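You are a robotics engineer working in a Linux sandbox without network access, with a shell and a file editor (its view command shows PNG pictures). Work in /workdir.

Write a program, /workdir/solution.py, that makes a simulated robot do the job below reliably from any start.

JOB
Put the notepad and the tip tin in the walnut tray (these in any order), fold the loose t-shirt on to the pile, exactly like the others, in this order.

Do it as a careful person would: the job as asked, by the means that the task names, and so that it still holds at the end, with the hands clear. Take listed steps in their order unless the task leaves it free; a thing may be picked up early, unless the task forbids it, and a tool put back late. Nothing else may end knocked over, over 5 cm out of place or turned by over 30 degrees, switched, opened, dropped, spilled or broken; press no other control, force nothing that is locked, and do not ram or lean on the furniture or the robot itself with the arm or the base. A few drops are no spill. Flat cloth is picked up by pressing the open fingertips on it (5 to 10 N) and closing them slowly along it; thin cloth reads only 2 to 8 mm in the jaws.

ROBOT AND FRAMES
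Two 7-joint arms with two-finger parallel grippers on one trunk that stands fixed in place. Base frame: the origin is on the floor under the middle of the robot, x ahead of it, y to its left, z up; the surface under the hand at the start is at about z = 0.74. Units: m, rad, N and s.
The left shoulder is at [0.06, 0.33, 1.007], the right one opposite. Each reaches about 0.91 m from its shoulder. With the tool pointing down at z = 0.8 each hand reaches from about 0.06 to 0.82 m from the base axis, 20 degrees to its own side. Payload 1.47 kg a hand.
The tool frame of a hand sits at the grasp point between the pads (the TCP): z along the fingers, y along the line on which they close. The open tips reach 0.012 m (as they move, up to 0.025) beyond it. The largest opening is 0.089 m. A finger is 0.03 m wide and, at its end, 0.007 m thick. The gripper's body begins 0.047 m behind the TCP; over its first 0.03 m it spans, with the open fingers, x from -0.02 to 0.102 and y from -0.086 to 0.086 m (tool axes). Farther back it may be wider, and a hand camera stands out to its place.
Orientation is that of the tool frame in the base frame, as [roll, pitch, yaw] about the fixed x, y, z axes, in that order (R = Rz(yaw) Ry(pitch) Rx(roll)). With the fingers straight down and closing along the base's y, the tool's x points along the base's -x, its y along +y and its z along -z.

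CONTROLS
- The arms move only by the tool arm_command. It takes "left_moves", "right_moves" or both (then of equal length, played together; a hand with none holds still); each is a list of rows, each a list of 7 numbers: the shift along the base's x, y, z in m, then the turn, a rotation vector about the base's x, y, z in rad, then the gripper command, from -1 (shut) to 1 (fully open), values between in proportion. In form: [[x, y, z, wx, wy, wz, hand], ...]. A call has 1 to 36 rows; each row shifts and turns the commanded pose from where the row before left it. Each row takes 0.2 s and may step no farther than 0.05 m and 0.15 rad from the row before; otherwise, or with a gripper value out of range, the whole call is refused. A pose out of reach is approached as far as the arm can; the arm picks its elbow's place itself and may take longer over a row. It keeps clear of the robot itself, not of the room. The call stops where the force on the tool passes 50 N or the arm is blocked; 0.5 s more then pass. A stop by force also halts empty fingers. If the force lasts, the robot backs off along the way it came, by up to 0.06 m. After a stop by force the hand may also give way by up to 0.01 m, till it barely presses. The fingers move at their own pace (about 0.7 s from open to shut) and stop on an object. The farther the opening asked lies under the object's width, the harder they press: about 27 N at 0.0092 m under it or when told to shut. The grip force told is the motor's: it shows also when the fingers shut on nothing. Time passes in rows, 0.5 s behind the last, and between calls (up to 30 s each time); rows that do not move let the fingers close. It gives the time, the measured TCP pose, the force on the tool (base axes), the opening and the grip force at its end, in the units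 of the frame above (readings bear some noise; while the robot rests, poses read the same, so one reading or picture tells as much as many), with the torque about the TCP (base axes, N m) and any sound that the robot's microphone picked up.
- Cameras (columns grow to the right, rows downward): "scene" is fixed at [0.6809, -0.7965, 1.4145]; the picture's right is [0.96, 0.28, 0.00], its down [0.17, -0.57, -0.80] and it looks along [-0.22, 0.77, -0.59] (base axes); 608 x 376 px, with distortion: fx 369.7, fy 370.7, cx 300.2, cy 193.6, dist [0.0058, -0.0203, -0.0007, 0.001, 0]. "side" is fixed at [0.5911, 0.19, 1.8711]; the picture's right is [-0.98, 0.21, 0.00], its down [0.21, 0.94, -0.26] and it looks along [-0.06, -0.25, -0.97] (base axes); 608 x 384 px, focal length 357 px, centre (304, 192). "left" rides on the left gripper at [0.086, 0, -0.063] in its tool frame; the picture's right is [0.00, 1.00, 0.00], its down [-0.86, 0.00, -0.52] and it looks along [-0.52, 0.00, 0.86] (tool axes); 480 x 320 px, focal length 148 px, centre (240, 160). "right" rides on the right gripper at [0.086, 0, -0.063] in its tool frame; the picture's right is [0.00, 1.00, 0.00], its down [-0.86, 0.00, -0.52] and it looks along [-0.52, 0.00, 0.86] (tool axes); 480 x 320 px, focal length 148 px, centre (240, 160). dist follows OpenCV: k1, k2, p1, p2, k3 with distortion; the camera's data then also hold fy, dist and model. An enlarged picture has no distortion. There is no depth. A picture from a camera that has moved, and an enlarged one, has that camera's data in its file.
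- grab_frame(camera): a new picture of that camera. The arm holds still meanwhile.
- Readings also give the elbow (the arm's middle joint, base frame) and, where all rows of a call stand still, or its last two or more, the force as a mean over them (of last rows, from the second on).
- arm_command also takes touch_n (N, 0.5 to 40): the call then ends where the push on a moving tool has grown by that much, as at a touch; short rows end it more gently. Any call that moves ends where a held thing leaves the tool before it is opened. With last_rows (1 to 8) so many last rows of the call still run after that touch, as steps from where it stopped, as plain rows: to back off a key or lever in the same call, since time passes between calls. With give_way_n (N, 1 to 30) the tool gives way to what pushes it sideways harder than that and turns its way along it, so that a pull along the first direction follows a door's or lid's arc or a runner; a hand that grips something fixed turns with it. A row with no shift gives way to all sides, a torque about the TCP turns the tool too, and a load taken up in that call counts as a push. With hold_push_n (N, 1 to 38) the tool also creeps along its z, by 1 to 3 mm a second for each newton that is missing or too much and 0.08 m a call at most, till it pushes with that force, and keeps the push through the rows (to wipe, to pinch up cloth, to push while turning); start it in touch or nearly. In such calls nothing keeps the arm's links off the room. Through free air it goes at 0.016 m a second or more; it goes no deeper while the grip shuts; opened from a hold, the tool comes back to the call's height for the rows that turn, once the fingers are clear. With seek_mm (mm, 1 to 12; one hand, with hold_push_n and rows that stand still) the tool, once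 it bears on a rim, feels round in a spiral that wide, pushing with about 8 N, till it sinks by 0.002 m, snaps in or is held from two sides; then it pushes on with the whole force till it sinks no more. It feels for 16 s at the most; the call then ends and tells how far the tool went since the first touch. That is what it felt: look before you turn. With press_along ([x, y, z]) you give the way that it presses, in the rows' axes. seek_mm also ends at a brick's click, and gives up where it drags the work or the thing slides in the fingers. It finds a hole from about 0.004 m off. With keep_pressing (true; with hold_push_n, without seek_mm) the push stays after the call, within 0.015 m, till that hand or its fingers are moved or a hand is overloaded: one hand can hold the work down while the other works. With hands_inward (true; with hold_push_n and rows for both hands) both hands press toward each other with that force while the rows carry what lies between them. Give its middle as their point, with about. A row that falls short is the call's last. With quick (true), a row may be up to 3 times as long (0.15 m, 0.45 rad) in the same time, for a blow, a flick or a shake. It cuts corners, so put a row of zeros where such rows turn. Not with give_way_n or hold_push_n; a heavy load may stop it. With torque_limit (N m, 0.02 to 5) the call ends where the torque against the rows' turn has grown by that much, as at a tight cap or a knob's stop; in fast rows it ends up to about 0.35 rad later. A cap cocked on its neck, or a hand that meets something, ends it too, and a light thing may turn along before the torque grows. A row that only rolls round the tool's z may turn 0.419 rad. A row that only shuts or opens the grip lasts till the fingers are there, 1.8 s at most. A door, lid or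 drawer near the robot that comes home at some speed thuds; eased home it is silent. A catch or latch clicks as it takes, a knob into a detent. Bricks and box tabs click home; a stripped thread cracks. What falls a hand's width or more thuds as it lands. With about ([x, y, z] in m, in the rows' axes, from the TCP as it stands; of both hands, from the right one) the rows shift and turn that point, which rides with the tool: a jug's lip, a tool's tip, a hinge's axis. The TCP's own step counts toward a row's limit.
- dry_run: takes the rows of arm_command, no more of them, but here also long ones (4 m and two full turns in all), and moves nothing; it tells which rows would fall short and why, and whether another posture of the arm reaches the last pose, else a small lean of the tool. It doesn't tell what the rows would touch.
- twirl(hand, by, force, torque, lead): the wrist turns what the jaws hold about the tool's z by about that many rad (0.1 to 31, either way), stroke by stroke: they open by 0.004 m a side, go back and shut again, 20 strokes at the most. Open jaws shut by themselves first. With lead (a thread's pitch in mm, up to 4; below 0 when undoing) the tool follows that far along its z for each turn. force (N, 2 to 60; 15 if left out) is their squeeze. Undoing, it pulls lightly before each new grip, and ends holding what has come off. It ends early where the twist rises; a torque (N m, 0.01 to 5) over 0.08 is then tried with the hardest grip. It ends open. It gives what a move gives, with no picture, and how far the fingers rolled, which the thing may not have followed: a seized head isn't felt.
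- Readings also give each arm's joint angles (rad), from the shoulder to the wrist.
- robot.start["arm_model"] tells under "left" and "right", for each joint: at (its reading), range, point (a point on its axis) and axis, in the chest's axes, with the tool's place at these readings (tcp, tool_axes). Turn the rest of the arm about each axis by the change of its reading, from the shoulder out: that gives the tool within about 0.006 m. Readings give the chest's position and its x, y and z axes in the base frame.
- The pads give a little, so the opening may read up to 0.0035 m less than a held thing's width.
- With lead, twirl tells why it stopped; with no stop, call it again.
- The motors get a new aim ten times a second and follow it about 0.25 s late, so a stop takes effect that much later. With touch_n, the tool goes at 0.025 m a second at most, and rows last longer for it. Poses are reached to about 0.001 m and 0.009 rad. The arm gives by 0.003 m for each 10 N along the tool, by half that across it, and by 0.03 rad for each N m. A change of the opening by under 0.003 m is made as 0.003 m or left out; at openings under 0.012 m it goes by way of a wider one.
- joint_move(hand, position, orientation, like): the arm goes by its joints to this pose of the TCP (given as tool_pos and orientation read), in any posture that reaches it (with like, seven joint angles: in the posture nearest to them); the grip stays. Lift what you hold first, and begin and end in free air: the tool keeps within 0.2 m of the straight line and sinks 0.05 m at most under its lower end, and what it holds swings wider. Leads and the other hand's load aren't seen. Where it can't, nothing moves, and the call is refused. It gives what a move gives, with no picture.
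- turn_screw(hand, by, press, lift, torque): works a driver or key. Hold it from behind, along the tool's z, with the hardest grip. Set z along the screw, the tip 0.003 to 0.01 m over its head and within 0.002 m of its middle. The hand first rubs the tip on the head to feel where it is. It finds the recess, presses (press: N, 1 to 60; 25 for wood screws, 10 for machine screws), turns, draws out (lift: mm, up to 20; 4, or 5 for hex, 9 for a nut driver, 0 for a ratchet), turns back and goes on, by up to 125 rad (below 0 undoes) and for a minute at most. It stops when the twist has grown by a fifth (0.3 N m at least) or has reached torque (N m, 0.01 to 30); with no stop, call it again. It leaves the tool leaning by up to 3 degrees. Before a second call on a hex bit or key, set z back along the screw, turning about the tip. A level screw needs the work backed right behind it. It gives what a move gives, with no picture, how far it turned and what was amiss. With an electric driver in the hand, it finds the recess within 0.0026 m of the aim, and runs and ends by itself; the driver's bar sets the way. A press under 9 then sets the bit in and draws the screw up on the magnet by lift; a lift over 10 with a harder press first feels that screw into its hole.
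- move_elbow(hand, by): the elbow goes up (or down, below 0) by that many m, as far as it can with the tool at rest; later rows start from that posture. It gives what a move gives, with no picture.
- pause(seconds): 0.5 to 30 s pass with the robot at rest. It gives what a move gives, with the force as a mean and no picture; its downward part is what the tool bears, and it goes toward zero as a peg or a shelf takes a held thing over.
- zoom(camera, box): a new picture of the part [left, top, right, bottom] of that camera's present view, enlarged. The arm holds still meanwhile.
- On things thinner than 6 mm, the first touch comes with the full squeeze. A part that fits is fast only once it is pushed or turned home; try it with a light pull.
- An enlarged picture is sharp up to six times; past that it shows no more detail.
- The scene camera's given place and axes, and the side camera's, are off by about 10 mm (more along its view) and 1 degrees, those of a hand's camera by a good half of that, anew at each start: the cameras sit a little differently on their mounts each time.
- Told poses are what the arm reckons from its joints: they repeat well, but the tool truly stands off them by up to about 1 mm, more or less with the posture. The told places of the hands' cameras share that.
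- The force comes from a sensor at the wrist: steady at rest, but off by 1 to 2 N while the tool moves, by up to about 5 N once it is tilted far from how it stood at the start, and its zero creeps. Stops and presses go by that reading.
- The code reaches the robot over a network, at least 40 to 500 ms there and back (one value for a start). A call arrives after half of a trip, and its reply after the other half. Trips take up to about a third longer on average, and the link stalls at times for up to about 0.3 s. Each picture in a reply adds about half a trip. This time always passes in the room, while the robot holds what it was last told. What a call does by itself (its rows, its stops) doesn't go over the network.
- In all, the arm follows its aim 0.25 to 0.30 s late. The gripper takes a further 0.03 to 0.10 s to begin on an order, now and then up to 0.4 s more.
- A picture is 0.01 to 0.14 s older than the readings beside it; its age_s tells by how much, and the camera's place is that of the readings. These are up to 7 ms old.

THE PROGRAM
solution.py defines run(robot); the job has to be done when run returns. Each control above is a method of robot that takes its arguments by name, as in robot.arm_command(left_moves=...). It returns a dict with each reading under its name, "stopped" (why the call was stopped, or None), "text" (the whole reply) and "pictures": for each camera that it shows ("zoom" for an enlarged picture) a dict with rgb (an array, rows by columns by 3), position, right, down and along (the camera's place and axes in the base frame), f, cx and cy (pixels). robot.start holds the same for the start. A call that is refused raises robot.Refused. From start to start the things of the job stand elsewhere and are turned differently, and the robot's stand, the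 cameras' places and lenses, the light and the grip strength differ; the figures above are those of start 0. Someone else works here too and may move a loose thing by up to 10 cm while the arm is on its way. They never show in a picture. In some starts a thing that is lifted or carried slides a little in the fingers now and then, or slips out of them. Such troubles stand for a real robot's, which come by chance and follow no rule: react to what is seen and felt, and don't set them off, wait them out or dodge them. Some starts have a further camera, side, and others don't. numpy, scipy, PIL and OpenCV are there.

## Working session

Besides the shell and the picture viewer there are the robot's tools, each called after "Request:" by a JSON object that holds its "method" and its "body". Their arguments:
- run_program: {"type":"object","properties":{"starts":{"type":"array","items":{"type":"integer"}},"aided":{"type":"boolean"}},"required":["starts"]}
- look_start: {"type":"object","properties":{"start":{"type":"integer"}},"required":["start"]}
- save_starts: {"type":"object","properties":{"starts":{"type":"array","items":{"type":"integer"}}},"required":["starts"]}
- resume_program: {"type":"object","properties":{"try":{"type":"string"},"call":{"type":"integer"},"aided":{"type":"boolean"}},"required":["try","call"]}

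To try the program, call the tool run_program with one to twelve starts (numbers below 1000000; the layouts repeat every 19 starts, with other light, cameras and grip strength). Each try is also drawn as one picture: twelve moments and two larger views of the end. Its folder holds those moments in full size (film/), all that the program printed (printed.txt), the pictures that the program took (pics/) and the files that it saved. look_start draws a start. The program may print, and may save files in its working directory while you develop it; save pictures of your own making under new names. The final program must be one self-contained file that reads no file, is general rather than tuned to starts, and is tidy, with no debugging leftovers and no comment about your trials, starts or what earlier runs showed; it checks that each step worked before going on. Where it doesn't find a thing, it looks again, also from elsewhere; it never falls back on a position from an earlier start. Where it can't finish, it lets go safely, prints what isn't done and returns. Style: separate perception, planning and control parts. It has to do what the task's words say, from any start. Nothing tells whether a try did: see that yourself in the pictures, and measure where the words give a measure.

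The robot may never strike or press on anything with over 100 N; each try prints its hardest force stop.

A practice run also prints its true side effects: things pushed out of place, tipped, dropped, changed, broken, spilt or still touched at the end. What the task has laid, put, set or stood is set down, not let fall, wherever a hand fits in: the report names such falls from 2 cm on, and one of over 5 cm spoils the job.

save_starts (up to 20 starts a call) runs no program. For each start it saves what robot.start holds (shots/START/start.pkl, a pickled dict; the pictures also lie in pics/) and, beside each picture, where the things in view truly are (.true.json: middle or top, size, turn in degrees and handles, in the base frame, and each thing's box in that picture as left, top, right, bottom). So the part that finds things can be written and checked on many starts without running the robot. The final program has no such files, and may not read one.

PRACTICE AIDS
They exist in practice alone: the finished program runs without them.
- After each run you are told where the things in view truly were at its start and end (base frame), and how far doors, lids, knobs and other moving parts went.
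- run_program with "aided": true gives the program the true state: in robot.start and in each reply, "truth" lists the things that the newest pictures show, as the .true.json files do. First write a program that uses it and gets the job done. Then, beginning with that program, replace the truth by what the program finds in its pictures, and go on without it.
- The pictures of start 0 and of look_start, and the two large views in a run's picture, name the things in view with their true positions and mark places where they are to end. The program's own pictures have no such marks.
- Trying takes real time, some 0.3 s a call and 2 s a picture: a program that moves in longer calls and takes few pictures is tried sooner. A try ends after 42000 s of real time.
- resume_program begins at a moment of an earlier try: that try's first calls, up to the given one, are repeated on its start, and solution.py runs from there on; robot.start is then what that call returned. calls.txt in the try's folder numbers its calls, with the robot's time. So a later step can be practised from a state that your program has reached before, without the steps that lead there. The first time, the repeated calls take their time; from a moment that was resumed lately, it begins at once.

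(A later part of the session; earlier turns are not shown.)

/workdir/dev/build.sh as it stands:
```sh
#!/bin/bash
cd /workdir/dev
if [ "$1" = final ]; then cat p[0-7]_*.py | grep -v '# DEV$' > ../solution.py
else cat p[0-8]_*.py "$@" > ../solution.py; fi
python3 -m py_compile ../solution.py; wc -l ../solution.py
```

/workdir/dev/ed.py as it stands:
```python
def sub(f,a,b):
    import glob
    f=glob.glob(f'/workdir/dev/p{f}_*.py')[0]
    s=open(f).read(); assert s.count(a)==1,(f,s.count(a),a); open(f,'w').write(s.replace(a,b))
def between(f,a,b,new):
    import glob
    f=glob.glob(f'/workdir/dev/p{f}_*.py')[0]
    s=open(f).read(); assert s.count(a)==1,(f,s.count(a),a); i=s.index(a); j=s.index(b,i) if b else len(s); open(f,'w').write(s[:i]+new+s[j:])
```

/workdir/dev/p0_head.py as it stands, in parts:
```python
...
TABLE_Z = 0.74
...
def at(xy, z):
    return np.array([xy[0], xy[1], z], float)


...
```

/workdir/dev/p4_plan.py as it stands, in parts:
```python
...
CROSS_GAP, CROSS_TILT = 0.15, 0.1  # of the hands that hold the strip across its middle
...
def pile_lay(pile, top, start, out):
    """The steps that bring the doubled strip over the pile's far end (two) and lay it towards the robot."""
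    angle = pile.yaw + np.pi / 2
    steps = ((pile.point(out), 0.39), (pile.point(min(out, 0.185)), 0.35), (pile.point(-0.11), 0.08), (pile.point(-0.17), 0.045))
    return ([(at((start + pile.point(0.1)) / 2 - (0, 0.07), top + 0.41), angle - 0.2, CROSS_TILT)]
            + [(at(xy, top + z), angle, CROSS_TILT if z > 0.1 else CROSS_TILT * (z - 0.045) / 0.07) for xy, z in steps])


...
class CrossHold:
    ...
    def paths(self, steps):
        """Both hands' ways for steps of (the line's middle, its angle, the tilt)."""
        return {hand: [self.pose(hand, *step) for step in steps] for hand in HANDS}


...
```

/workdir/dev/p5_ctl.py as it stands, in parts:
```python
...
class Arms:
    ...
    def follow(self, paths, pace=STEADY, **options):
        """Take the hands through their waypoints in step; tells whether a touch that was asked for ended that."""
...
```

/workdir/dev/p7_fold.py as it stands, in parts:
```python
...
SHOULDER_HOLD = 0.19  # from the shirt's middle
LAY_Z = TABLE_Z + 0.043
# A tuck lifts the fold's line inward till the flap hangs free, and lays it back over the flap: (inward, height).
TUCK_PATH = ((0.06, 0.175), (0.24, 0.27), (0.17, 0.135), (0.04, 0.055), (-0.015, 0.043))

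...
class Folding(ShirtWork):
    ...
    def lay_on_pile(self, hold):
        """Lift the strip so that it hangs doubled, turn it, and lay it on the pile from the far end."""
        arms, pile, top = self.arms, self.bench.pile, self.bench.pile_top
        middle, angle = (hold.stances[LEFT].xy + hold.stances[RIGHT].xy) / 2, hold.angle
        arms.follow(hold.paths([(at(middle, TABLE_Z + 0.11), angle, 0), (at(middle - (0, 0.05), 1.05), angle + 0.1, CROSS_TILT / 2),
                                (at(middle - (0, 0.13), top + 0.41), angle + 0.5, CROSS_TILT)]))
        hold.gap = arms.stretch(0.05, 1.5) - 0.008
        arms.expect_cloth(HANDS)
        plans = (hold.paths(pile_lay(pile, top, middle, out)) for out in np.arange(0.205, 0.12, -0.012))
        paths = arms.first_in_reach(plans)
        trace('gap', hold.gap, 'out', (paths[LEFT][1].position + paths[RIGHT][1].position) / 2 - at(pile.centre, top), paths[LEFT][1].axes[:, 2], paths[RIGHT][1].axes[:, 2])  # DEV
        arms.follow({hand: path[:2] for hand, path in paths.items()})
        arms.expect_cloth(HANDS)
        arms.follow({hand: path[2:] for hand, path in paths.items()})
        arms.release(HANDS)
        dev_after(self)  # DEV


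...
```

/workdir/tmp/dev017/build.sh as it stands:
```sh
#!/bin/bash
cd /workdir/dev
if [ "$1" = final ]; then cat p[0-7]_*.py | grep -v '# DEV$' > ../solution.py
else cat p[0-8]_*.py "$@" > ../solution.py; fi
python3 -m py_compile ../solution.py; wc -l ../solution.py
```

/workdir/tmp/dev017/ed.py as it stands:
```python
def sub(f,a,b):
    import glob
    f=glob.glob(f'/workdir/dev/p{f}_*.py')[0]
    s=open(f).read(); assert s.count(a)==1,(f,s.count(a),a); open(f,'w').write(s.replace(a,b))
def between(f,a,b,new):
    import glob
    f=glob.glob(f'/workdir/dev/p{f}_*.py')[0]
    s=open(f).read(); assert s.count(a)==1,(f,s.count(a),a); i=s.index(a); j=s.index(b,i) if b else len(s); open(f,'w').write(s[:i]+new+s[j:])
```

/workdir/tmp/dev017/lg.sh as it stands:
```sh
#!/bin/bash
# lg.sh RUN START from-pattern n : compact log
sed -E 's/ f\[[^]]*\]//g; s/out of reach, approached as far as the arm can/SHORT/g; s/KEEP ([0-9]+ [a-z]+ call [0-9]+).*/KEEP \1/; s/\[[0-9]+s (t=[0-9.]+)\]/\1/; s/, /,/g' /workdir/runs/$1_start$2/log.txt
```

```bash
cd /workdir; cat runs/021_start0/air.txt | cut -c1-260; cat runs/021_start10/air.txt | cut -c1-260
```

```text
0
  hover    [0.52 0.35 0.9 ] [ 0.4  0.  -0.4  0.   0. ] [0.36 0.34 0.9 ] [ 1.2  1.1  0.1 -0.4  1.2] 
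  lift     [0.58 0.31 1.05] [ 0.1  0.2 -0.1  0.   0.2] [0.44 0.28 1.05] [ 0.9  0.6  0.2 -0.3  1. ] 
  lift     [0.57 0.25 1.19] [ 0.1  0.3 -0.1  0.2  0.7] [0.45 0.17 1.19] [ 0.8  0.4  0.3 -0.3  0.5] 
  over     [0.55 0.09 1.19] [ 0.4  0.2 -0.   0.1  1.8] [ 0.52 -0.06  1.19] [ 0.3  0.1  0.2  0.3 -1. ] 
  over     [ 0.66 -0.1   1.17] [ 0.8  0.5 -0.1 -0.4  2.4] [ 0.65 -0.25  1.17] [-0.   0.3  0.   0.3 -1.6] 
  lay      [ 0.63 -0.1   1.13] [ 0.7  0.6 -0.  -0.3  2.3] [ 0.64 -0.25  1.13] [-0.   0.4  0.   0.3 -1.5] 
  lay      [ 0.34 -0.1   0.9 ] [0.8 0.2 0.2 0.  2.6] [ 0.34 -0.25  0.9 ] [ 0.  -0.6  0.   0.4 -1.7] 
  lay      [ 0.28 -0.1   0.9 ] [ 0.9  0.1  0.2 -0.   2.7] [ 0.28 -0.25  0.9 ] [ 0.  -0.9  0.1  0.4 -1.6] 
5
  hover    [0.52 0.26 0.9 ] [-0.4  0.1  0.5 -0.   0.2] [0.37 0.25 0.9 ] [ 1.   0.6  0.2 -0.4  1.3] 
  lift     [0.58 0.22 1.05] [-0.3  0.3  0.6 -0.1  0.5] [0.43 0.2  1.05] [ 0.9  0.4  0.2 -0.3  1. ] 
  lift     [0.57 0.16 1.19] [-0.2  0.3  0.6  0.   0.9] [0.45 0.09 1.19] [ 0.7  0.1  0.2 -0.1  0.3] 
  over     [0.52 0.   1.19] [ 0.2  0.4  0.6 -0.2  2.1] [ 0.49 -0.15  1.19] [ 0.4 -0.1 -0.2  0.3 -1.1] 
  over     [ 0.6  -0.19  1.17] [ 0.7  0.6  0.4 -0.9  2.7] [ 0.6  -0.34  1.17] [ 0.1  0.4 -0.4  0.5 -1.7] 
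  elbow    [ 0.6  -0.19  1.17] [ 0.7  0.6  0.4 -0.9  2.7] [ 0.6  -0.34  1.17] [ 0.1  0.4 -0.4  0.5 -1.7] [0.211, 0.1781, 1.2141] [0.211, 0.1781, 1.2141] dt 1.0
  elbow    [ 0.6  -0.19  1.17] [ 0.7  0.6  0.4 -0.9  2.7] [ 0.6  -0.34  1.17] [ 0.1  0.4 -0.4  0.5 -1.7] [0.216, -0.34, 1.2601] [0.216, -0.34, 1.2601] dt 0.9
  lay      [ 0.58 -0.19  1.13] [ 0.7  0.6  0.4 -0.8  2.7] [ 0.58 -0.34  1.13] [ 0.1  0.2 -0.4  0.4 -1.8] 
  lay      [ 0.29 -0.19  0.9 ] [ 0.6  0.4  0.7 -0.3  2.9] [ 0.29 -0.34  0.9 ] [ 0.  -0.8 -0.3  0.  -1.8] 
  lay      [ 0.23 -0.19  0.9 ] [ 0.6  0.4  0.7 -0.3  3. ] [ 0.23 -0.34  0.9 ] [-0.1 -1.2 -0.3 -0.  -1.7] 
17
  hover    [0.52 0.36 0.9 ] [-0.3  0.   0.3 -0.  -0. ] [0.36 0.36 0.9 ] [ 1.2  1.1  0.2 -0.5  1.2] 
  lift     [0.58 0.32 1.05] [-0.2  0.2  0.3 -0.1  0.2] [0.44 0.3  1.05] [ 0.9  0.6  0.2 -0.4  1. ] 
  lift     [0.57 0.27 1.19] [-0.2  0.3  0.3  0.1  0.7] [0.45 0.19 1.19] [ 0.8  0.3  0.3 -0.3  0.4] 
  over     [0.53 0.2  1.19] [-0.   0.1  0.3  0.1  1.6] [0.5  0.05 1.19] [ 0.3  0.2  0.3  0.3 -0.9] 
  over     [0.63 0.11 1.17] [ 0.2  0.4  0.3 -0.1  2. ] [ 0.62 -0.04  1.17] [ 0.2  0.4  0.3  0.3 -1.3] 
  lay      [0.61 0.11 1.13] [ 0.2  0.5  0.3 -0.   2. ] [ 0.61 -0.04  1.13] [ 0.1  0.4  0.3  0.3 -1.3] 
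  lay      [0.31 0.11 0.9 ] [ 0.3 -0.4  0.4  0.3  2. ] [ 0.31 -0.04  0.9 ] [ 0.3 -0.4  0.4  0.8 -1.5] 
  lay      [0.25 0.11 0.9 ] [ 0.3 -0.6  0.5  0.3  2.1] [ 0.25 -0.04  0.9 ] [ 0.4 -0.5  0.5  0.8 -1.3] 
17
  hover    [0.52 0.36 0.9 ] [-0.2  0.   0.2 -0.  -0. ] [0.37 0.36 0.9 ] [ 1.2  1.1  0.1 -0.5  1.2] 
  lift     [0.58 0.32 1.05] [-0.2  0.2  0.3 -0.   0.2] [0.44 0.3  1.05] [ 0.9  0.6  0.2 -0.4  1. ] 
  lift     [0.57 0.27 1.19] [-0.2  0.3  0.3  0.1  0.7] [0.44 0.19 1.19] [ 0.8  0.3  0.3 -0.3  0.4] 
  over     [0.53 0.2  1.19] [-0.   0.1  0.3  0.1  1.6] [0.5  0.06 1.19] [ 0.3  0.2  0.3  0.3 -0.9] 
  over     [0.63 0.11 1.17] [ 0.2  0.4  0.3 -0.1  2. ] [ 0.63 -0.04  1.17] [ 0.2  0.4  0.3  0.3 -1.3] 
  elbow    [0.63 0.11 1.17] [ 0.2  0.4  0.3 -0.1  2. ] [ 0.63 -0.04  1.17] [ 0.2  0.4  0.3  0.3 -1.3] [0.206, 0.292, 1.264] [0.2061, 0.2908, 1.263] dt 0.9
  elbow    [0.63 0.11 1.17] [ 0.2  0.4  0.3 -0.1  2. ] [ 0.63 -0.04  1.17] [ 0.2  0.4  0.3  0.3 -1.3] [0.21, -0.2919, 1.2609] [0.21, -0.2919, 1.2609] dt 1.0
  lay      [0.6  0.11 1.13] [ 0.2  0.5  0.3 -0.   2. ] [ 0.61 -0.04  1.13] [ 0.1  0.4  0.3  0.3 -1.3] 
  lay      [0.31 0.11 0.9 ] [ 0.2 -0.4  0.4  0.3  2. ] [ 0.31 -0.04  0.9 ] [ 0.3 -0.4  0.4  0.8 -1.5] 
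  lay      [0.25 0.11 0.9 ] [ 0.3 -0.6  0.5  0.3  2.1] [ 0.25 -0.04  0.9 ] [ 0.4 -0.5  0.5  0.8 -1.3] 
10
  hover    [0.52 0.21 0.9 ] [-0.3  0.1  0.5 -0.1  0.3] [0.37 0.21 0.9 ] [ 1.   0.5  0.2 -0.4  1.3] 
  lift     [0.58 0.17 1.05] [-0.2  0.3  0.5 -0.1  0.5] [0.43 0.15 1.05] [ 0.8  0.3  0.2 -0.3  1. ] 
  lift     [0.57 0.12 1.19] [-0.1  0.4  0.6  0.   1. ] [0.45 0.04 1.19] [ 0.6 -0.   0.2 -0.1  0.3] 
  over     [ 0.55 -0.04  1.19] [ 0.3  0.4  0.5 -0.2  2.1] [ 0.52 -0.19  1.19] [ 0.4 -0.1 -0.3  0.3 -1.2] 
  over     [ 0.66 -0.23  1.17] [ 0.8  0.7  0.1 -1.2  2.9] [ 0.66 -0.38  1.17] [ 0.1  0.4 -0.4  0.6 -1.9] 
  elbow    [ 0.66 -0.23  1.17] [ 0.8  0.7  0.1 -1.2  2.9] [ 0.66 -0.38  1.17] [ 0.1  0.4 -0.4  0.6 -1.9] [0.2211, 0.1549, 1.1863] [0.2209, 0.1561, 1.187] dt 1.0
  elbow    [ 0.66 -0.23  1.17] [ 0.8  0.7  0.1 -1.2  2.9] [ 0.66 -0.38  1.17] [ 0.1  0.4 -0.4  0.6 -1.9] [0.2069, -0.3441, 1.2659] [0.2069, -0.3441, 1.2659] dt 1.1
  lay      [ 0.64 -0.23  1.13] [ 0.8  0.8  0.2 -1.2  2.9] [ 0.64 -0.38  1.13] [ 0.   0.4 -0.4  0.5 -1.9] 
  lay      [ 0.35 -0.23  0.9 ] [ 0.7  0.7  0.6 -0.4  2.9] [ 0.35 -0.38  0.9 ] [ 0.1 -0.5 -0.5  0.1 -1.9] 
  lay      [ 0.29 -0.23  0.9 ] [ 0.7  0.6  0.6 -0.3  3. ] [ 0.29 -0.38  0.9 ] [-0.  -0.8 -0.4 -0.  -1.9] 
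7
  hover    [0.55 0.32 0.9 ] [-0.5  0.1  0.6 -0.1  0.1] [0.39 0.31 0.9 ] [ 1.1  0.9  0.1 -0.3  1.2] 
  lift     [0.58 0.28 1.05] [-0.4  0.2  0.6 -0.1  0.3] [0.44 0.25 1.05] [ 1.   0.6  0.2 -0.3  1. ] 
  lift     [0.57 0.22 1.19] [-0.2  0.4  0.6 -0.1  0.8] [0.45 0.15 1.19] [ 0.8  0.3  0.2 -0.2  0.4] 
  over     [0.58 0.06 1.19] [ 0.1  0.3  0.6 -0.2  1.9] [ 0.55 -0.09  1.19] [ 0.3  0.1  0.1  0.3 -1. ] 
  over     [ 0.72 -0.13  1.17] [ 0.6  0.7  0.2 -1.1  2.8] [ 0.72 -0.28  1.17] [-0.   0.4 -0.   0.4 -1.7] 
  elbow    [ 0.72 -0.13  1.17] [ 0.6  0.7  0.2 -1.1  2.8] [ 0.72 -0.28  1.17] [-0.   0.4 -0.   0.4 -1.7] [0.237, 0.2012, 1.209] [0.237, 0.2009, 1.208] dt 1.0
  elbow    [ 0.72 -0.13  1.17] [ 0.6  0.7  0.2 -1.1  2.8] [ 0.72 -0.28  1.17] [-0.   0.4 -0.   0.4 -1.7] [0.222, -0.335, 1.257] [0.222, -0.335, 1.257] dt 1.1
  lay      [ 0.7  -0.13  1.13] [ 0.5  0.7  0.4 -1.   2.7] [ 0.7  -0.28  1.13] [-0.   0.5 -0.   0.4 -1.7] 
  lay      [ 0.4  -0.13  0.9 ] [ 0.4  0.5  0.6 -0.3  2.7] [ 0.4  -0.28  0.9 ] [ 0.  -0.3 -0.   0.4 -1.8] 
  lay      [ 0.35 -0.13  0.9 ] [ 0.4  0.4  0.7 -0.3  2.8] [ 0.35 -0.28  0.9 ] [ 0.  -0.6  0.   0.3 -1.7] 
3
  hover    [0.65 0.27 0.9 ] [ 0.1  0.5  0.  -0.   0.2] [0.5  0.26 0.9 ] [ 1.   1.   0.  -0.2  1. ] 
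  lift     [0.64 0.22 1.05] [-0.   0.5  0.3 -0.1  0.4] [0.5  0.2  1.05] [ 0.9  0.6  0.  -0.2  0.8] 
  lift     [0.63 0.17 1.19] [-0.1  0.4  0.3  0.3  0.7] [0.51 0.09 1.19] [ 0.7  0.3  0.1 -0.1  0.3] 
  over     [0.66 0.01 1.19] [ 0.4  0.4  0.2 -0.2  1.9] [ 0.63 -0.14  1.19] [ 0.2  0.3  0.   0.3 -1.2] 
  over     [ 0.79 -0.18  1.17] [ 0.4  1.2  0.8 -0.3  1.1] [ 0.79 -0.33  1.17] [-0.1  0.5  0.   0.5 -2. ] 
  elbow    [ 0.79 -0.18  1.17] [ 0.4  1.2  0.8 -0.1  1. ] [ 0.79 -0.33  1.17] [-0.1  0.5  0.   0.5 -2. ] [0.3091, 0.18, 1.0718] [0.3072, 0.1789, 1.0761] dt 1.2
  elbow    [ 0.79 -0.18  1.17] [ 0.4  1.2  0.8 -0.1  1. ] [ 0.79 -0.33  1.17] [-0.1  0.5  0.   0.5 -2. ] [0.2368, -0.352, 1.246] [0.2368, -0.352, 1.246] dt 1.0
  lay      [ 0.79 -0.18  1.13] [ 0.3  1.5  1.7 -0.5  0.2] [ 0.79 -0.33  1.13] [-0.1  0.5  0.   0.5 -1.9] 
  lay      [ 0.51 -0.18  0.9 ] [ 1.2  0.9 -0.7  0.6  2.2] [ 0.51 -0.33  0.9 ] [-0.1  0.   0.   0.4 -1.9] 
  lay      [ 0.45 -0.18  0.9 ] [ 1.4  0.8 -0.7  0.5  2.2] [ 0.45 -0.33  0.9 ] [-0.1 -0.1  0.   0.3 -1.9] 
13
  hover    [0.52 0.22 0.9 ] [-0.3  0.1  0.5 -0.1  0.3] [0.37 0.21 0.9 ] [ 1.   0.5  0.2 -0.4  1.3] 
  lift     [0.58 0.18 1.05] [-0.2  0.3  0.6 -0.2  0.5] [0.43 0.16 1.05] [ 0.8  0.3  0.2 -0.3  1. ] 
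  lift     [0.57 0.13 1.19] [-0.1  0.3  0.6  0.   1. ] [0.45 0.05 1.19] [ 0.6 -0.   0.2 -0.1  0.3] 
  over     [ 0.52 -0.04  1.19] [ 0.3  0.4  0.5 -0.2  2.1] [ 0.49 -0.18  1.19] [ 0.5 -0.1 -0.3  0.3 -1.2] 
  over     [ 0.62 -0.22  1.17] [ 0.8  0.7  0.2 -1.2  2.9] [ 0.62 -0.37  1.17] [ 0.1  0.4 -0.5  0.5 -1.9] 
  lay      [ 0.59 -0.22  1.13] [ 0.8  0.7  0.3 -1.   2.8] [ 0.59 -0.38  1.13] [ 0.1  0.3 -0.5  0.5 -1.9] 
  lay      [ 0.3  -0.22  0.9 ] [ 0.6  0.6  0.6 -0.4  3. ] [ 0.3  -0.37  0.9 ] [ 0.1 -0.7 -0.5 -0.  -1.8] 
  lay      [ 0.24 -0.22  0.9 ] [ 0.7  0.5  0.7 -0.4  3.1] [ 0.24 -0.37  0.9 ] [-0.1 -1.  -0.4 -0.1 -1.8] 
```

```bash
cd /workdir; python3 - <<'EOF'
import sys; sys.path.insert(0,'dev')
from ed import *
sub(7,"""        arms.follow(hold.paths([(at(middle, TABLE_Z + 0.11), angle, 0), (at(middle - (0, 0.05), 1.05), angle + 0.1, CROSS_TILT / 2),
                                (at(middle - (0, 0.13), top + 0.41), angle + 0.5, CROSS_TILT)]))
""","""        over = np.maximum(middle, (CROSS_CARRY_X, -np.inf))
        arms.follow(hold.paths([(at(middle, TABLE_Z + 0.11), angle, 0), (at(over - (0, 0.05), 1.05), angle + 0.1, CROSS_TILT / 2),
                                (at(over - (0, 0.13), top + 0.41), angle + 0.5, CROSS_TILT)]))
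""")
sub(7,"pile_lay(pile, top, middle, out)","pile_lay(pile, top, over, out)")
sub(7,"LAY_Z = TABLE_Z + 0.043\n","LAY_Z = TABLE_Z + 0.043\nCROSS_CARRY_X = 0.51  # nearer in, the left upper arm would stand upright and wind its first joint up\n")
sub(8,"VAR={}","""VAR={0:[(.26,.15,.1),(.25,.15,.1)],14:[(.26,.15,.1),(.26,.15,0)],17:[(.26,.15,.1),(.27,.15,.1)],7:[(.27,.15,.1),(.26,.15,.1)],
8:[(.26,.15,0),(.27,.15,0)],3:[(.26,.15,.1),(.25,.15,0)],5:[(.25,.15,0),(.26,.15,.2)],10:[(.27,.15,0),(.25,.15,.1)],2:[(.26,.15,.2),(.26,.15,0)],
13:[(.25,.15,.1),(.27,.15,.1)],1:[(.26,.15,0),(.26,.15,.1)],16:[(.27,.15,.2),(.25,.15,0)]}""")
EOF
dev/build.sh; python3 tmp/mock.py 2>&1 | tail -8 | cut -c1-250
```

```text
1606 ../solution.py
  File "<string>", line 1313, in change_ends
  File "<string>", line 1220, in see
  File "<string>", line 882, in look
  File "<string>", line 853, in call
  File "/workdir/tmp/mock.py", line 34, in zoom
    k=pickle.load(open(R+SEQ.pop(0).replace(':','/')+'.pkl','rb')); s.arms.mounts=k['mounts']
                         ~~~~~~~^^^
IndexError: pop from empty list
```

Request:
{"method": "run_program", "body": {"starts": [19,33,36,26,27,22,24,29,21,32,20,35], "aided": true}}

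```text
start 19: the program ran to its end; ended at 447 s after 195 calls; force stops 0; side effects: none; picture: runs/022_start19/film.png
truly, at the start (base frame, m): notepad middle [0.392, -0.128, 0.787], turned -78.0 degrees; walnut tray top [0.76, -0.24, 0.744], turned -90.0 degrees; tip tin middle [0.499, -0.213, 0.797], turned -92.0 degrees; staff t-shirt middle [0.502, 0.355, 0.784], its own corners (two of the hem, then the upper outer ends) [[0.535, 0.293, 0.741], [0.464, 0.491, 0.748], [0.542, 0.425, 0.741], [0.545, 0.385, 0.741]], the middle of its top edge [0.548, 0.444, 0.741], 14% lying open; folded red t-shirt middle [0.45, -0.175, 0.769], turned -91.0 degrees; folded red t-shirt middle [0.456, -0.185, 0.749], turned -94.0 degrees
truly, at the end (base frame, m): notepad middle [0.763, -0.201, 0.752], turned -90.0 degrees; walnut tray top [0.76, -0.24, 0.744], turned -90.0 degrees; tip tin middle [0.765, -0.289, 0.762], turned -92.0 degrees; staff t-shirt middle [0.463, 0.339, 0.745], its own corners (two of the hem, then the upper outer ends) [[0.617, 0.705, 0.754], [0.223, 0.661, 0.756], [0.47, 0.213, 0.741], [0.795, 0.164, 0.743]], the middle of its top edge [0.441, 0.032, 0.742], 77% lying open; folded red t-shirt middle [0.45, -0.175, 0.769], turned -91.0 degrees; folded red t-shirt middle [0.456, -0.185, 0.749], turned -94.0 degrees
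t-shirt: it does not lie flat
t-shirt: it does not lie flat
Not done: the t-shirt folded on the pile

start 33: the program ran to its end; ended at 480 s after 256 calls; force stops 0; side effects: none; picture: runs/022_start33/film.png
truly, at the start (base frame, m): notepad middle [0.449, 0.057, 0.787], turned -76.0 degrees; walnut tray top [0.81, 0.01, 0.744], turned -90.0 degrees; tip tin middle [0.56, -0.023, 0.797], turned -90.0 degrees; staff t-shirt middle [0.511, 0.594, 0.784], its own corners (two of the hem, then the upper outer ends) [[0.525, 0.526, 0.741], [0.514, 0.736, 0.748], [0.57, 0.65, 0.741], [0.561, 0.611, 0.741]], the middle of its top edge [0.58, 0.667, 0.741], 14% lying open; folded red t-shirt middle [0.509, 0.013, 0.769], turned -89.0 degrees; folded red t-shirt middle [0.516, 0.006, 0.749], turned -91.0 degrees; walnut tray middle [0.81, 0.01, 0.751], turned -90.0 degrees
truly, at the end (base frame, m): notepad middle [0.812, 0.049, 0.752], turned -90.0 degrees; walnut tray top [0.81, 0.01, 0.744], turned -90.0 degrees; tip tin middle [0.811, -0.04, 0.762], turned -90.0 degrees; staff t-shirt middle [0.682, 0.324, 0.753], its own corners (two of the hem, then the upper outer ends) [[0.514, 0.518, 0.742], [0.885, 0.71, 0.753], [0.459, 0.408, 0.743], [0.675, 0.01, 0.791]], the middle of its top edge [0.574, 0.091, 0.781], 51% lying open; folded red t-shirt middle [0.509, 0.013, 0.769], turned -89.0 degrees; folded red t-shirt middle [0.516, 0.006, 0.749], turned -91.0 degrees
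t-shirt: forced redo
t-shirt: late
Not done: the t-shirt folded on the pile

start 36: the program ran to its end; ended at 422 s after 221 calls; force stops 0; side effects: none; picture: runs/022_start36/film.png
truly, at the start (base frame, m): notepad middle [0.359, 0.081, 0.787], turned -75.0 degrees; walnut tray top [0.71, 0.01, 0.744], turned -90.0 degrees; tip tin middle [0.471, 0.003, 0.797], turned -89.0 degrees; staff t-shirt middle [0.401, 0.6, 0.784], its own corners (two of the hem, then the upper outer ends) [[0.394, 0.531, 0.741], [0.448, 0.734, 0.748], [0.475, 0.635, 0.741], [0.454, 0.601, 0.741]], the middle of its top edge [0.49, 0.648, 0.741], 14% lying open; folded red t-shirt middle [0.42, 0.038, 0.769], turned -87.0 degrees; folded red t-shirt middle [0.425, 0.032, 0.749], turned -90.0 degrees; walnut tray middle [0.71, 0.01, 0.751], turned -90.0 degrees
truly, at the end (base frame, m): notepad middle [0.712, 0.049, 0.752], turned -90.0 degrees; walnut tray top [0.71, 0.01, 0.744], turned -90.0 degrees; tip tin middle [0.714, -0.04, 0.762], turned -89.0 degrees; staff t-shirt middle [0.607, 0.269, 0.757], its own corners (two of the hem, then the upper outer ends) [[0.839, 0.659, 0.746], [0.454, 0.417, 0.766], [0.54, -0.07, 0.789], [0.438, 0.38, 0.741]], the middle of its top edge [0.457, 0.08, 0.786], 52% lying open; folded red t-shirt middle [0.42, 0.038, 0.769], turned -87.0 degrees; folded red t-shirt middle [0.425, 0.032, 0.749], turned -90.0 degrees
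t-shirt: it does not open out
Not done: the t-shirt folded on the pile

start 26: the program ran to its end; ended at 521 s after 264 calls; force stops 0; side effects: none; picture: runs/022_start26/film.png
truly, at the start (base frame, m): notepad middle [0.454, -0.162, 0.787], turned -74.0 degrees; walnut tray top [0.81, -0.29, 0.744], turned -90.0 degrees; tip tin middle [0.566, -0.238, 0.797], turned -88.0 degrees; staff t-shirt middle [0.454, 0.269, 0.784], its own corners (two of the hem, then the upper outer ends) [[0.465, 0.2, 0.741], [0.464, 0.41, 0.748], [0.516, 0.322, 0.741], [0.505, 0.284, 0.741]], the middle of its top edge [0.527, 0.338, 0.741], 14% lying open; folded red t-shirt middle [0.515, -0.204, 0.769], turned -87.0 degrees; folded red t-shirt middle [0.52, -0.209, 0.749], turned -89.0 degrees
truly, at the end (base frame, m): notepad middle [0.809, -0.252, 0.752], turned -90.0 degrees; walnut tray top [0.81, -0.29, 0.744], turned -90.0 degrees; tip tin middle [0.813, -0.342, 0.762], turned -89.0 degrees; staff t-shirt middle [0.501, -0.204, 0.792], its own corners (two of the hem, then the upper outer ends) [[0.64, -0.107, 0.788], [0.658, -0.322, 0.782], [0.587, -0.242, 0.786], [0.593, -0.118, 0.789]], the middle of its top edge [0.684, -0.183, 0.781], 31% lying open; folded red t-shirt middle [0.515, -0.204, 0.769], turned -87.0 degrees; folded red t-shirt middle [0.52, -0.209, 0.749], turned -89.0 degrees; walnut tray middle [0.81, -0.29, 0.751], turned -90.0 degrees
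t-shirt: forced redo
Done.

start 27: the program ran to its end; ended at 497 s after 246 calls; force stops 0; side effects: none; picture: runs/022_start27/film.png
truly, at the start (base frame, m): notepad middle [0.553, -0.123, 0.787], turned -78.0 degrees; walnut tray top [0.91, -0.19, 0.744], turned -90.0 degrees; tip tin middle [0.661, -0.206, 0.797], turned -92.0 degrees; staff t-shirt middle [0.601, 0.444, 0.784], its own corners (two of the hem, then the upper outer ends) [[0.621, 0.378, 0.741], [0.59, 0.585, 0.748], [0.654, 0.505, 0.741], [0.649, 0.466, 0.741]], the middle of its top edge [0.663, 0.523, 0.741], 14% lying open; decaf box middle [0.47, -0.83, 0.761], turned -95.0 degrees; biscuit box middle [0.57, -0.835, 0.759], turned -83.0 degrees; coffee box middle [0.465, -0.955, 0.761], turned -86.0 degrees; tea box middle [0.565, -0.955, 0.76], turned -96.0 degrees
truly, at the end (base frame, m): notepad middle [0.905, -0.149, 0.752], turned -78.0 degrees; walnut tray top [0.91, -0.19, 0.744], turned -90.0 degrees; tip tin middle [0.912, -0.241, 0.762], turned -93.0 degrees; staff t-shirt middle [0.586, -0.174, 0.791], its own corners (two of the hem, then the upper outer ends) [[0.744, -0.12, 0.781], [0.726, -0.255, 0.789], [0.667, -0.199, 0.793], [0.688, -0.186, 0.799]], the middle of its top edge [0.762, -0.194, 0.781], 31% lying open; folded red t-shirt middle [0.612, -0.169, 0.769], turned -90.0 degrees; folded red t-shirt middle [0.618, -0.178, 0.749], turned -93.0 degrees; walnut tray middle [0.91, -0.19, 0.751], turned -90.0 degrees
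t-shirt: the second tuck spoilt it
t-shirt: forced redo
Not done: the t-shirt folded on the pile

start 22: the program ran to its end; ended at 442 s after 229 calls; force stops 0; side effects: none; picture: runs/022_start22/film.png
truly, at the start (base frame, m): notepad middle [0.548, -0.219, 0.787], turned -71.0 degrees; walnut tray top [0.91, -0.29, 0.744], turned -90.0 degrees; tip tin middle [0.665, -0.288, 0.797], turned -85.0 degrees; staff t-shirt middle [0.605, 0.286, 0.784], its own corners (two of the hem, then the upper outer ends) [[0.617, 0.217, 0.741], [0.614, 0.427, 0.748], [0.666, 0.339, 0.741], [0.656, 0.301, 0.741]], the middle of its top edge [0.678, 0.355, 0.741], 14% lying open; folded red t-shirt middle [0.612, -0.257, 0.769], turned -84.0 degrees; folded red t-shirt middle [0.616, -0.258, 0.749], turned -86.0 degrees
truly, at the end (base frame, m): notepad middle [0.914, -0.249, 0.752], turned -90.0 degrees; walnut tray top [0.91, -0.29, 0.744], turned -90.0 degrees; tip tin middle [0.909, -0.339, 0.762], turned -85.0 degrees; staff t-shirt middle [0.58, 0.261, 0.745], its own corners (two of the hem, then the upper outer ends) [[0.753, 0.616, 0.742], [0.442, 0.616, 0.742], [0.59, 0.083, 0.741], [0.901, 0.114, 0.742]], the middle of its top edge [0.56, -0.036, 0.742], 74% lying open; folded red t-shirt middle [0.612, -0.257, 0.769], turned -84.0 degrees; folded red t-shirt middle [0.616, -0.258, 0.749], turned -86.0 degrees
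t-shirt: forced redo
t-shirt: the first tuck spoilt it
Not done: the t-shirt folded on the pile

start 24: the program ran to its end; ended at 544 s after 272 calls; force stops 0; side effects: none; picture: runs/022_start24/film.png
truly, at the start (base frame, m): notepad middle [0.337, -0.218, 0.787], turned -77.0 degrees; walnut tray top [0.71, -0.29, 0.744], turned -90.0 degrees; tip tin middle [0.447, -0.299, 0.797], turned -91.0 degrees; staff t-shirt middle [0.451, 0.335, 0.784], its own corners (two of the hem, then the upper outer ends) [[0.434, 0.267, 0.741], [0.514, 0.461, 0.748], [0.528, 0.36, 0.741], [0.503, 0.329, 0.741]], the middle of its top edge [0.545, 0.37, 0.741], 14% lying open; folded red t-shirt middle [0.397, -0.263, 0.769], turned -89.0 degrees; folded red t-shirt middle [0.403, -0.271, 0.749], turned -92.0 degrees
truly, at the end (base frame, m): notepad middle [0.709, -0.252, 0.752], turned -90.0 degrees; walnut tray top [0.71, -0.29, 0.744], turned -90.0 degrees; tip tin middle [0.717, -0.34, 0.762], turned -91.0 degrees; staff t-shirt middle [0.362, -0.257, 0.793], its own corners (two of the hem, then the upper outer ends) [[0.487, -0.178, 0.788], [0.511, -0.356, 0.789], [0.463, -0.288, 0.786], [0.421, -0.289, 0.785]], the middle of its top edge [0.536, -0.22, 0.783], 29% lying open; folded red t-shirt middle [0.397, -0.263, 0.769], turned -89.0 degrees; folded red t-shirt middle [0.403, -0.271, 0.749], turned -92.0 degrees; walnut tray middle [0.71, -0.29, 0.751], turned -90.0 degrees
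t-shirt: the first tuck spoilt it
t-shirt: it does not lie flat
t-shirt: forced redo
Not done: the t-shirt folded on the pile

start 29: the program ran to its end; ended at 496 s after 255 calls; force stops 0; side effects: none; picture: runs/022_start29/film.png
truly, at the start (base frame, m): notepad middle [0.397, -0.263, 0.787], turned -77.0 degrees; walnut tray top [0.76, -0.39, 0.744], turned -90.0 degrees; tip tin middle [0.506, -0.344, 0.797], turned -91.0 degrees; staff t-shirt middle [0.455, 0.106, 0.784], its own corners (two of the hem, then the upper outer ends) [[0.468, 0.038, 0.741], [0.458, 0.248, 0.748], [0.514, 0.162, 0.741], [0.505, 0.123, 0.741]], the middle of its top edge [0.525, 0.178, 0.741], 14% lying open; folded red t-shirt middle [0.457, -0.308, 0.769], turned -89.0 degrees; folded red t-shirt middle [0.463, -0.316, 0.749], turned -92.0 degrees
truly, at the end (base frame, m): notepad middle [0.765, -0.349, 0.752], turned -90.0 degrees; walnut tray top [0.76, -0.39, 0.744], turned -90.0 degrees; tip tin middle [0.765, -0.44, 0.762], turned -91.0 degrees; staff t-shirt middle [0.434, -0.308, 0.792], its own corners (two of the hem, then the upper outer ends) [[0.565, -0.228, 0.794], [0.583, -0.391, 0.782], [0.519, -0.327, 0.788], [0.518, -0.302, 0.792]], the middle of its top edge [0.625, -0.293, 0.781], 31% lying open; folded red t-shirt middle [0.457, -0.308, 0.769], turned -89.0 degrees; folded red t-shirt middle [0.463, -0.316, 0.749], turned -92.0 degrees; walnut tray middle [0.76, -0.39, 0.751], turned -90.0 degrees
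t-shirt: forced redo
Done.

start 21: the program ran to its end; ended at 489 s after 260 calls; force stops 0; side effects: none; picture: runs/022_start21/film.png
truly, at the start (base frame, m): notepad middle [0.508, -0.243, 0.787], turned -79.0 degrees; walnut tray top [0.86, -0.34, 0.744], turned -90.0 degrees; tip tin middle [0.614, -0.328, 0.797], turned -93.0 degrees; staff t-shirt middle [0.54, 0.253, 0.784], its own corners (two of the hem, then the upper outer ends) [[0.543, 0.183, 0.741], [0.566, 0.392, 0.748], [0.607, 0.298, 0.741], [0.592, 0.262, 0.741]], the middle of its top edge [0.621, 0.313, 0.741], 14% lying open; decaf box middle [0.42, -0.98, 0.761], turned -95.0 degrees
truly, at the end (base frame, m): notepad middle [0.859, -0.3, 0.752], turned -90.0 degrees; walnut tray top [0.86, -0.34, 0.744], turned -90.0 degrees; tip tin middle [0.862, -0.391, 0.762], turned -94.0 degrees; staff t-shirt middle [0.545, -0.291, 0.792], its own corners (two of the hem, then the upper outer ends) [[0.677, -0.221, 0.799], [0.685, -0.414, 0.788], [0.616, -0.328, 0.787], [0.616, -0.314, 0.794]], the middle of its top edge [0.708, -0.298, 0.783], 30% lying open; folded red t-shirt middle [0.565, -0.29, 0.769], turned -92.0 degrees; folded red t-shirt middle [0.571, -0.301, 0.749], turned -94.0 degrees; walnut tray middle [0.86, -0.34, 0.751], turned -90.0 degrees
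t-shirt: forced redo
Done.

start 32: the program ran to its end; ended at 559 s after 290 calls; force stops 0; side effects: none; picture: runs/022_start32/film.png
truly, at the start (base frame, m): notepad middle [0.347, -0.257, 0.787], turned -73.0 degrees; walnut tray top [0.71, -0.29, 0.744], turned -90.0 degrees; tip tin middle [0.461, -0.332, 0.797], turned -87.0 degrees; staff t-shirt middle [0.472, 0.293, 0.784], its own corners (two of the hem, then the upper outer ends) [[0.453, 0.226, 0.741], [0.539, 0.418, 0.748], [0.55, 0.316, 0.741], [0.524, 0.285, 0.741]], the middle of its top edge [0.567, 0.326, 0.741], 13% lying open; folded red t-shirt middle [0.409, -0.299, 0.769], turned -86.0 degrees; folded red t-shirt middle [0.414, -0.303, 0.749], turned -89.0 degrees; walnut tray middle [0.71, -0.29, 0.751], turned -90.0 degrees
truly, at the end (base frame, m): notepad middle [0.714, -0.249, 0.752], turned -90.0 degrees; walnut tray top [0.71, -0.29, 0.744], turned -90.0 degrees; tip tin middle [0.713, -0.339, 0.762], turned -87.0 degrees; staff t-shirt middle [0.636, 0.239, 0.749], its own corners (two of the hem, then the upper outer ends) [[0.436, 0.364, 0.742], [0.688, 0.605, 0.742], [0.399, 0.295, 0.75], [0.729, -0.089, 0.752]], the middle of its top edge [0.602, -0.016, 0.742], 50% lying open
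t-shirt: forced redo
t-shirt: late
Not done: the t-shirt folded on the pile

start 20: the program ran to its end; ended at 489 s after 225 calls; force stops 0; side effects: none; picture: runs/022_start20/film.png
truly, at the start (base frame, m): notepad middle [0.454, -0.257, 0.787], turned -81.0 degrees; walnut tray top [0.81, -0.39, 0.744], turned -90.0 degrees; tip tin middle [0.556, -0.347, 0.797], turned -95.0 degrees; staff t-shirt middle [0.551, 0.187, 0.784], its own corners (two of the hem, then the upper outer ends) [[0.576, 0.122, 0.741], [0.532, 0.328, 0.748], [0.601, 0.251, 0.741], [0.598, 0.212, 0.741]], the middle of its top edge [0.609, 0.269, 0.741], 14% lying open; folded red t-shirt middle [0.509, -0.306, 0.769], turned -94.0 degrees; folded red t-shirt middle [0.514, -0.32, 0.749], turned -97.0 degrees
truly, at the end (base frame, m): notepad middle [0.811, -0.349, 0.752], turned -90.0 degrees; walnut tray top [0.81, -0.39, 0.744], turned -90.0 degrees; tip tin middle [0.812, -0.439, 0.762], turned -96.0 degrees; staff t-shirt middle [0.485, 0.175, 0.748], its own corners (two of the hem, then the upper outer ends) [[0.341, 0.108, 0.742], [0.305, 0.549, 0.742], [0.463, 0.043, 0.747], [0.853, 0.083, 0.741]], the middle of its top edge [0.52, -0.084, 0.742], 54% lying open; folded red t-shirt middle [0.509, -0.306, 0.769], turned -94.0 degrees; folded red t-shirt middle [0.514, -0.32, 0.749], turned -97.0 degrees
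t-shirt: it does not lie flat
t-shirt: it does not lie flat
Not done: the t-shirt folded on the pile

start 35: the program ran to its end; ended at 519 s after 255 calls; force stops 0; side effects: none; picture: runs/022_start35/film.png
truly, at the start (base frame, m): notepad middle [0.4, -0.245, 0.787], turned -73.0 degrees; walnut tray top [0.76, -0.34, 0.744], turned -90.0 degrees; tip tin middle [0.514, -0.319, 0.797], turned -87.0 degrees; staff t-shirt middle [0.407, 0.252, 0.784], its own corners (two of the hem, then the upper outer ends) [[0.412, 0.183, 0.741], [0.427, 0.392, 0.748], [0.472, 0.3, 0.741], [0.458, 0.263, 0.741]], the middle of its top edge [0.485, 0.315, 0.741], 13% lying open; folded red t-shirt middle [0.462, -0.286, 0.769], turned -86.0 degrees; folded red t-shirt middle [0.467, -0.29, 0.749], turned -88.0 degrees
truly, at the end (base frame, m): notepad middle [0.757, -0.299, 0.752], turned -90.0 degrees; walnut tray top [0.76, -0.34, 0.744], turned -90.0 degrees; tip tin middle [0.763, -0.389, 0.762], turned -87.0 degrees; staff t-shirt middle [0.444, -0.283, 0.791], its own corners (two of the hem, then the upper outer ends) [[0.577, -0.191, 0.789], [0.605, -0.395, 0.781], [0.514, -0.279, 0.785], [0.544, -0.28, 0.794]], the middle of its top edge [0.629, -0.266, 0.781], 30% lying open; folded red t-shirt middle [0.462, -0.286, 0.769], turned -86.0 degrees; folded red t-shirt middle [0.467, -0.29, 0.749], turned -88.0 degrees; walnut tray middle [0.76, -0.34, 0.751], turned -90.0 degrees
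t-shirt: forced redo
Done.
```

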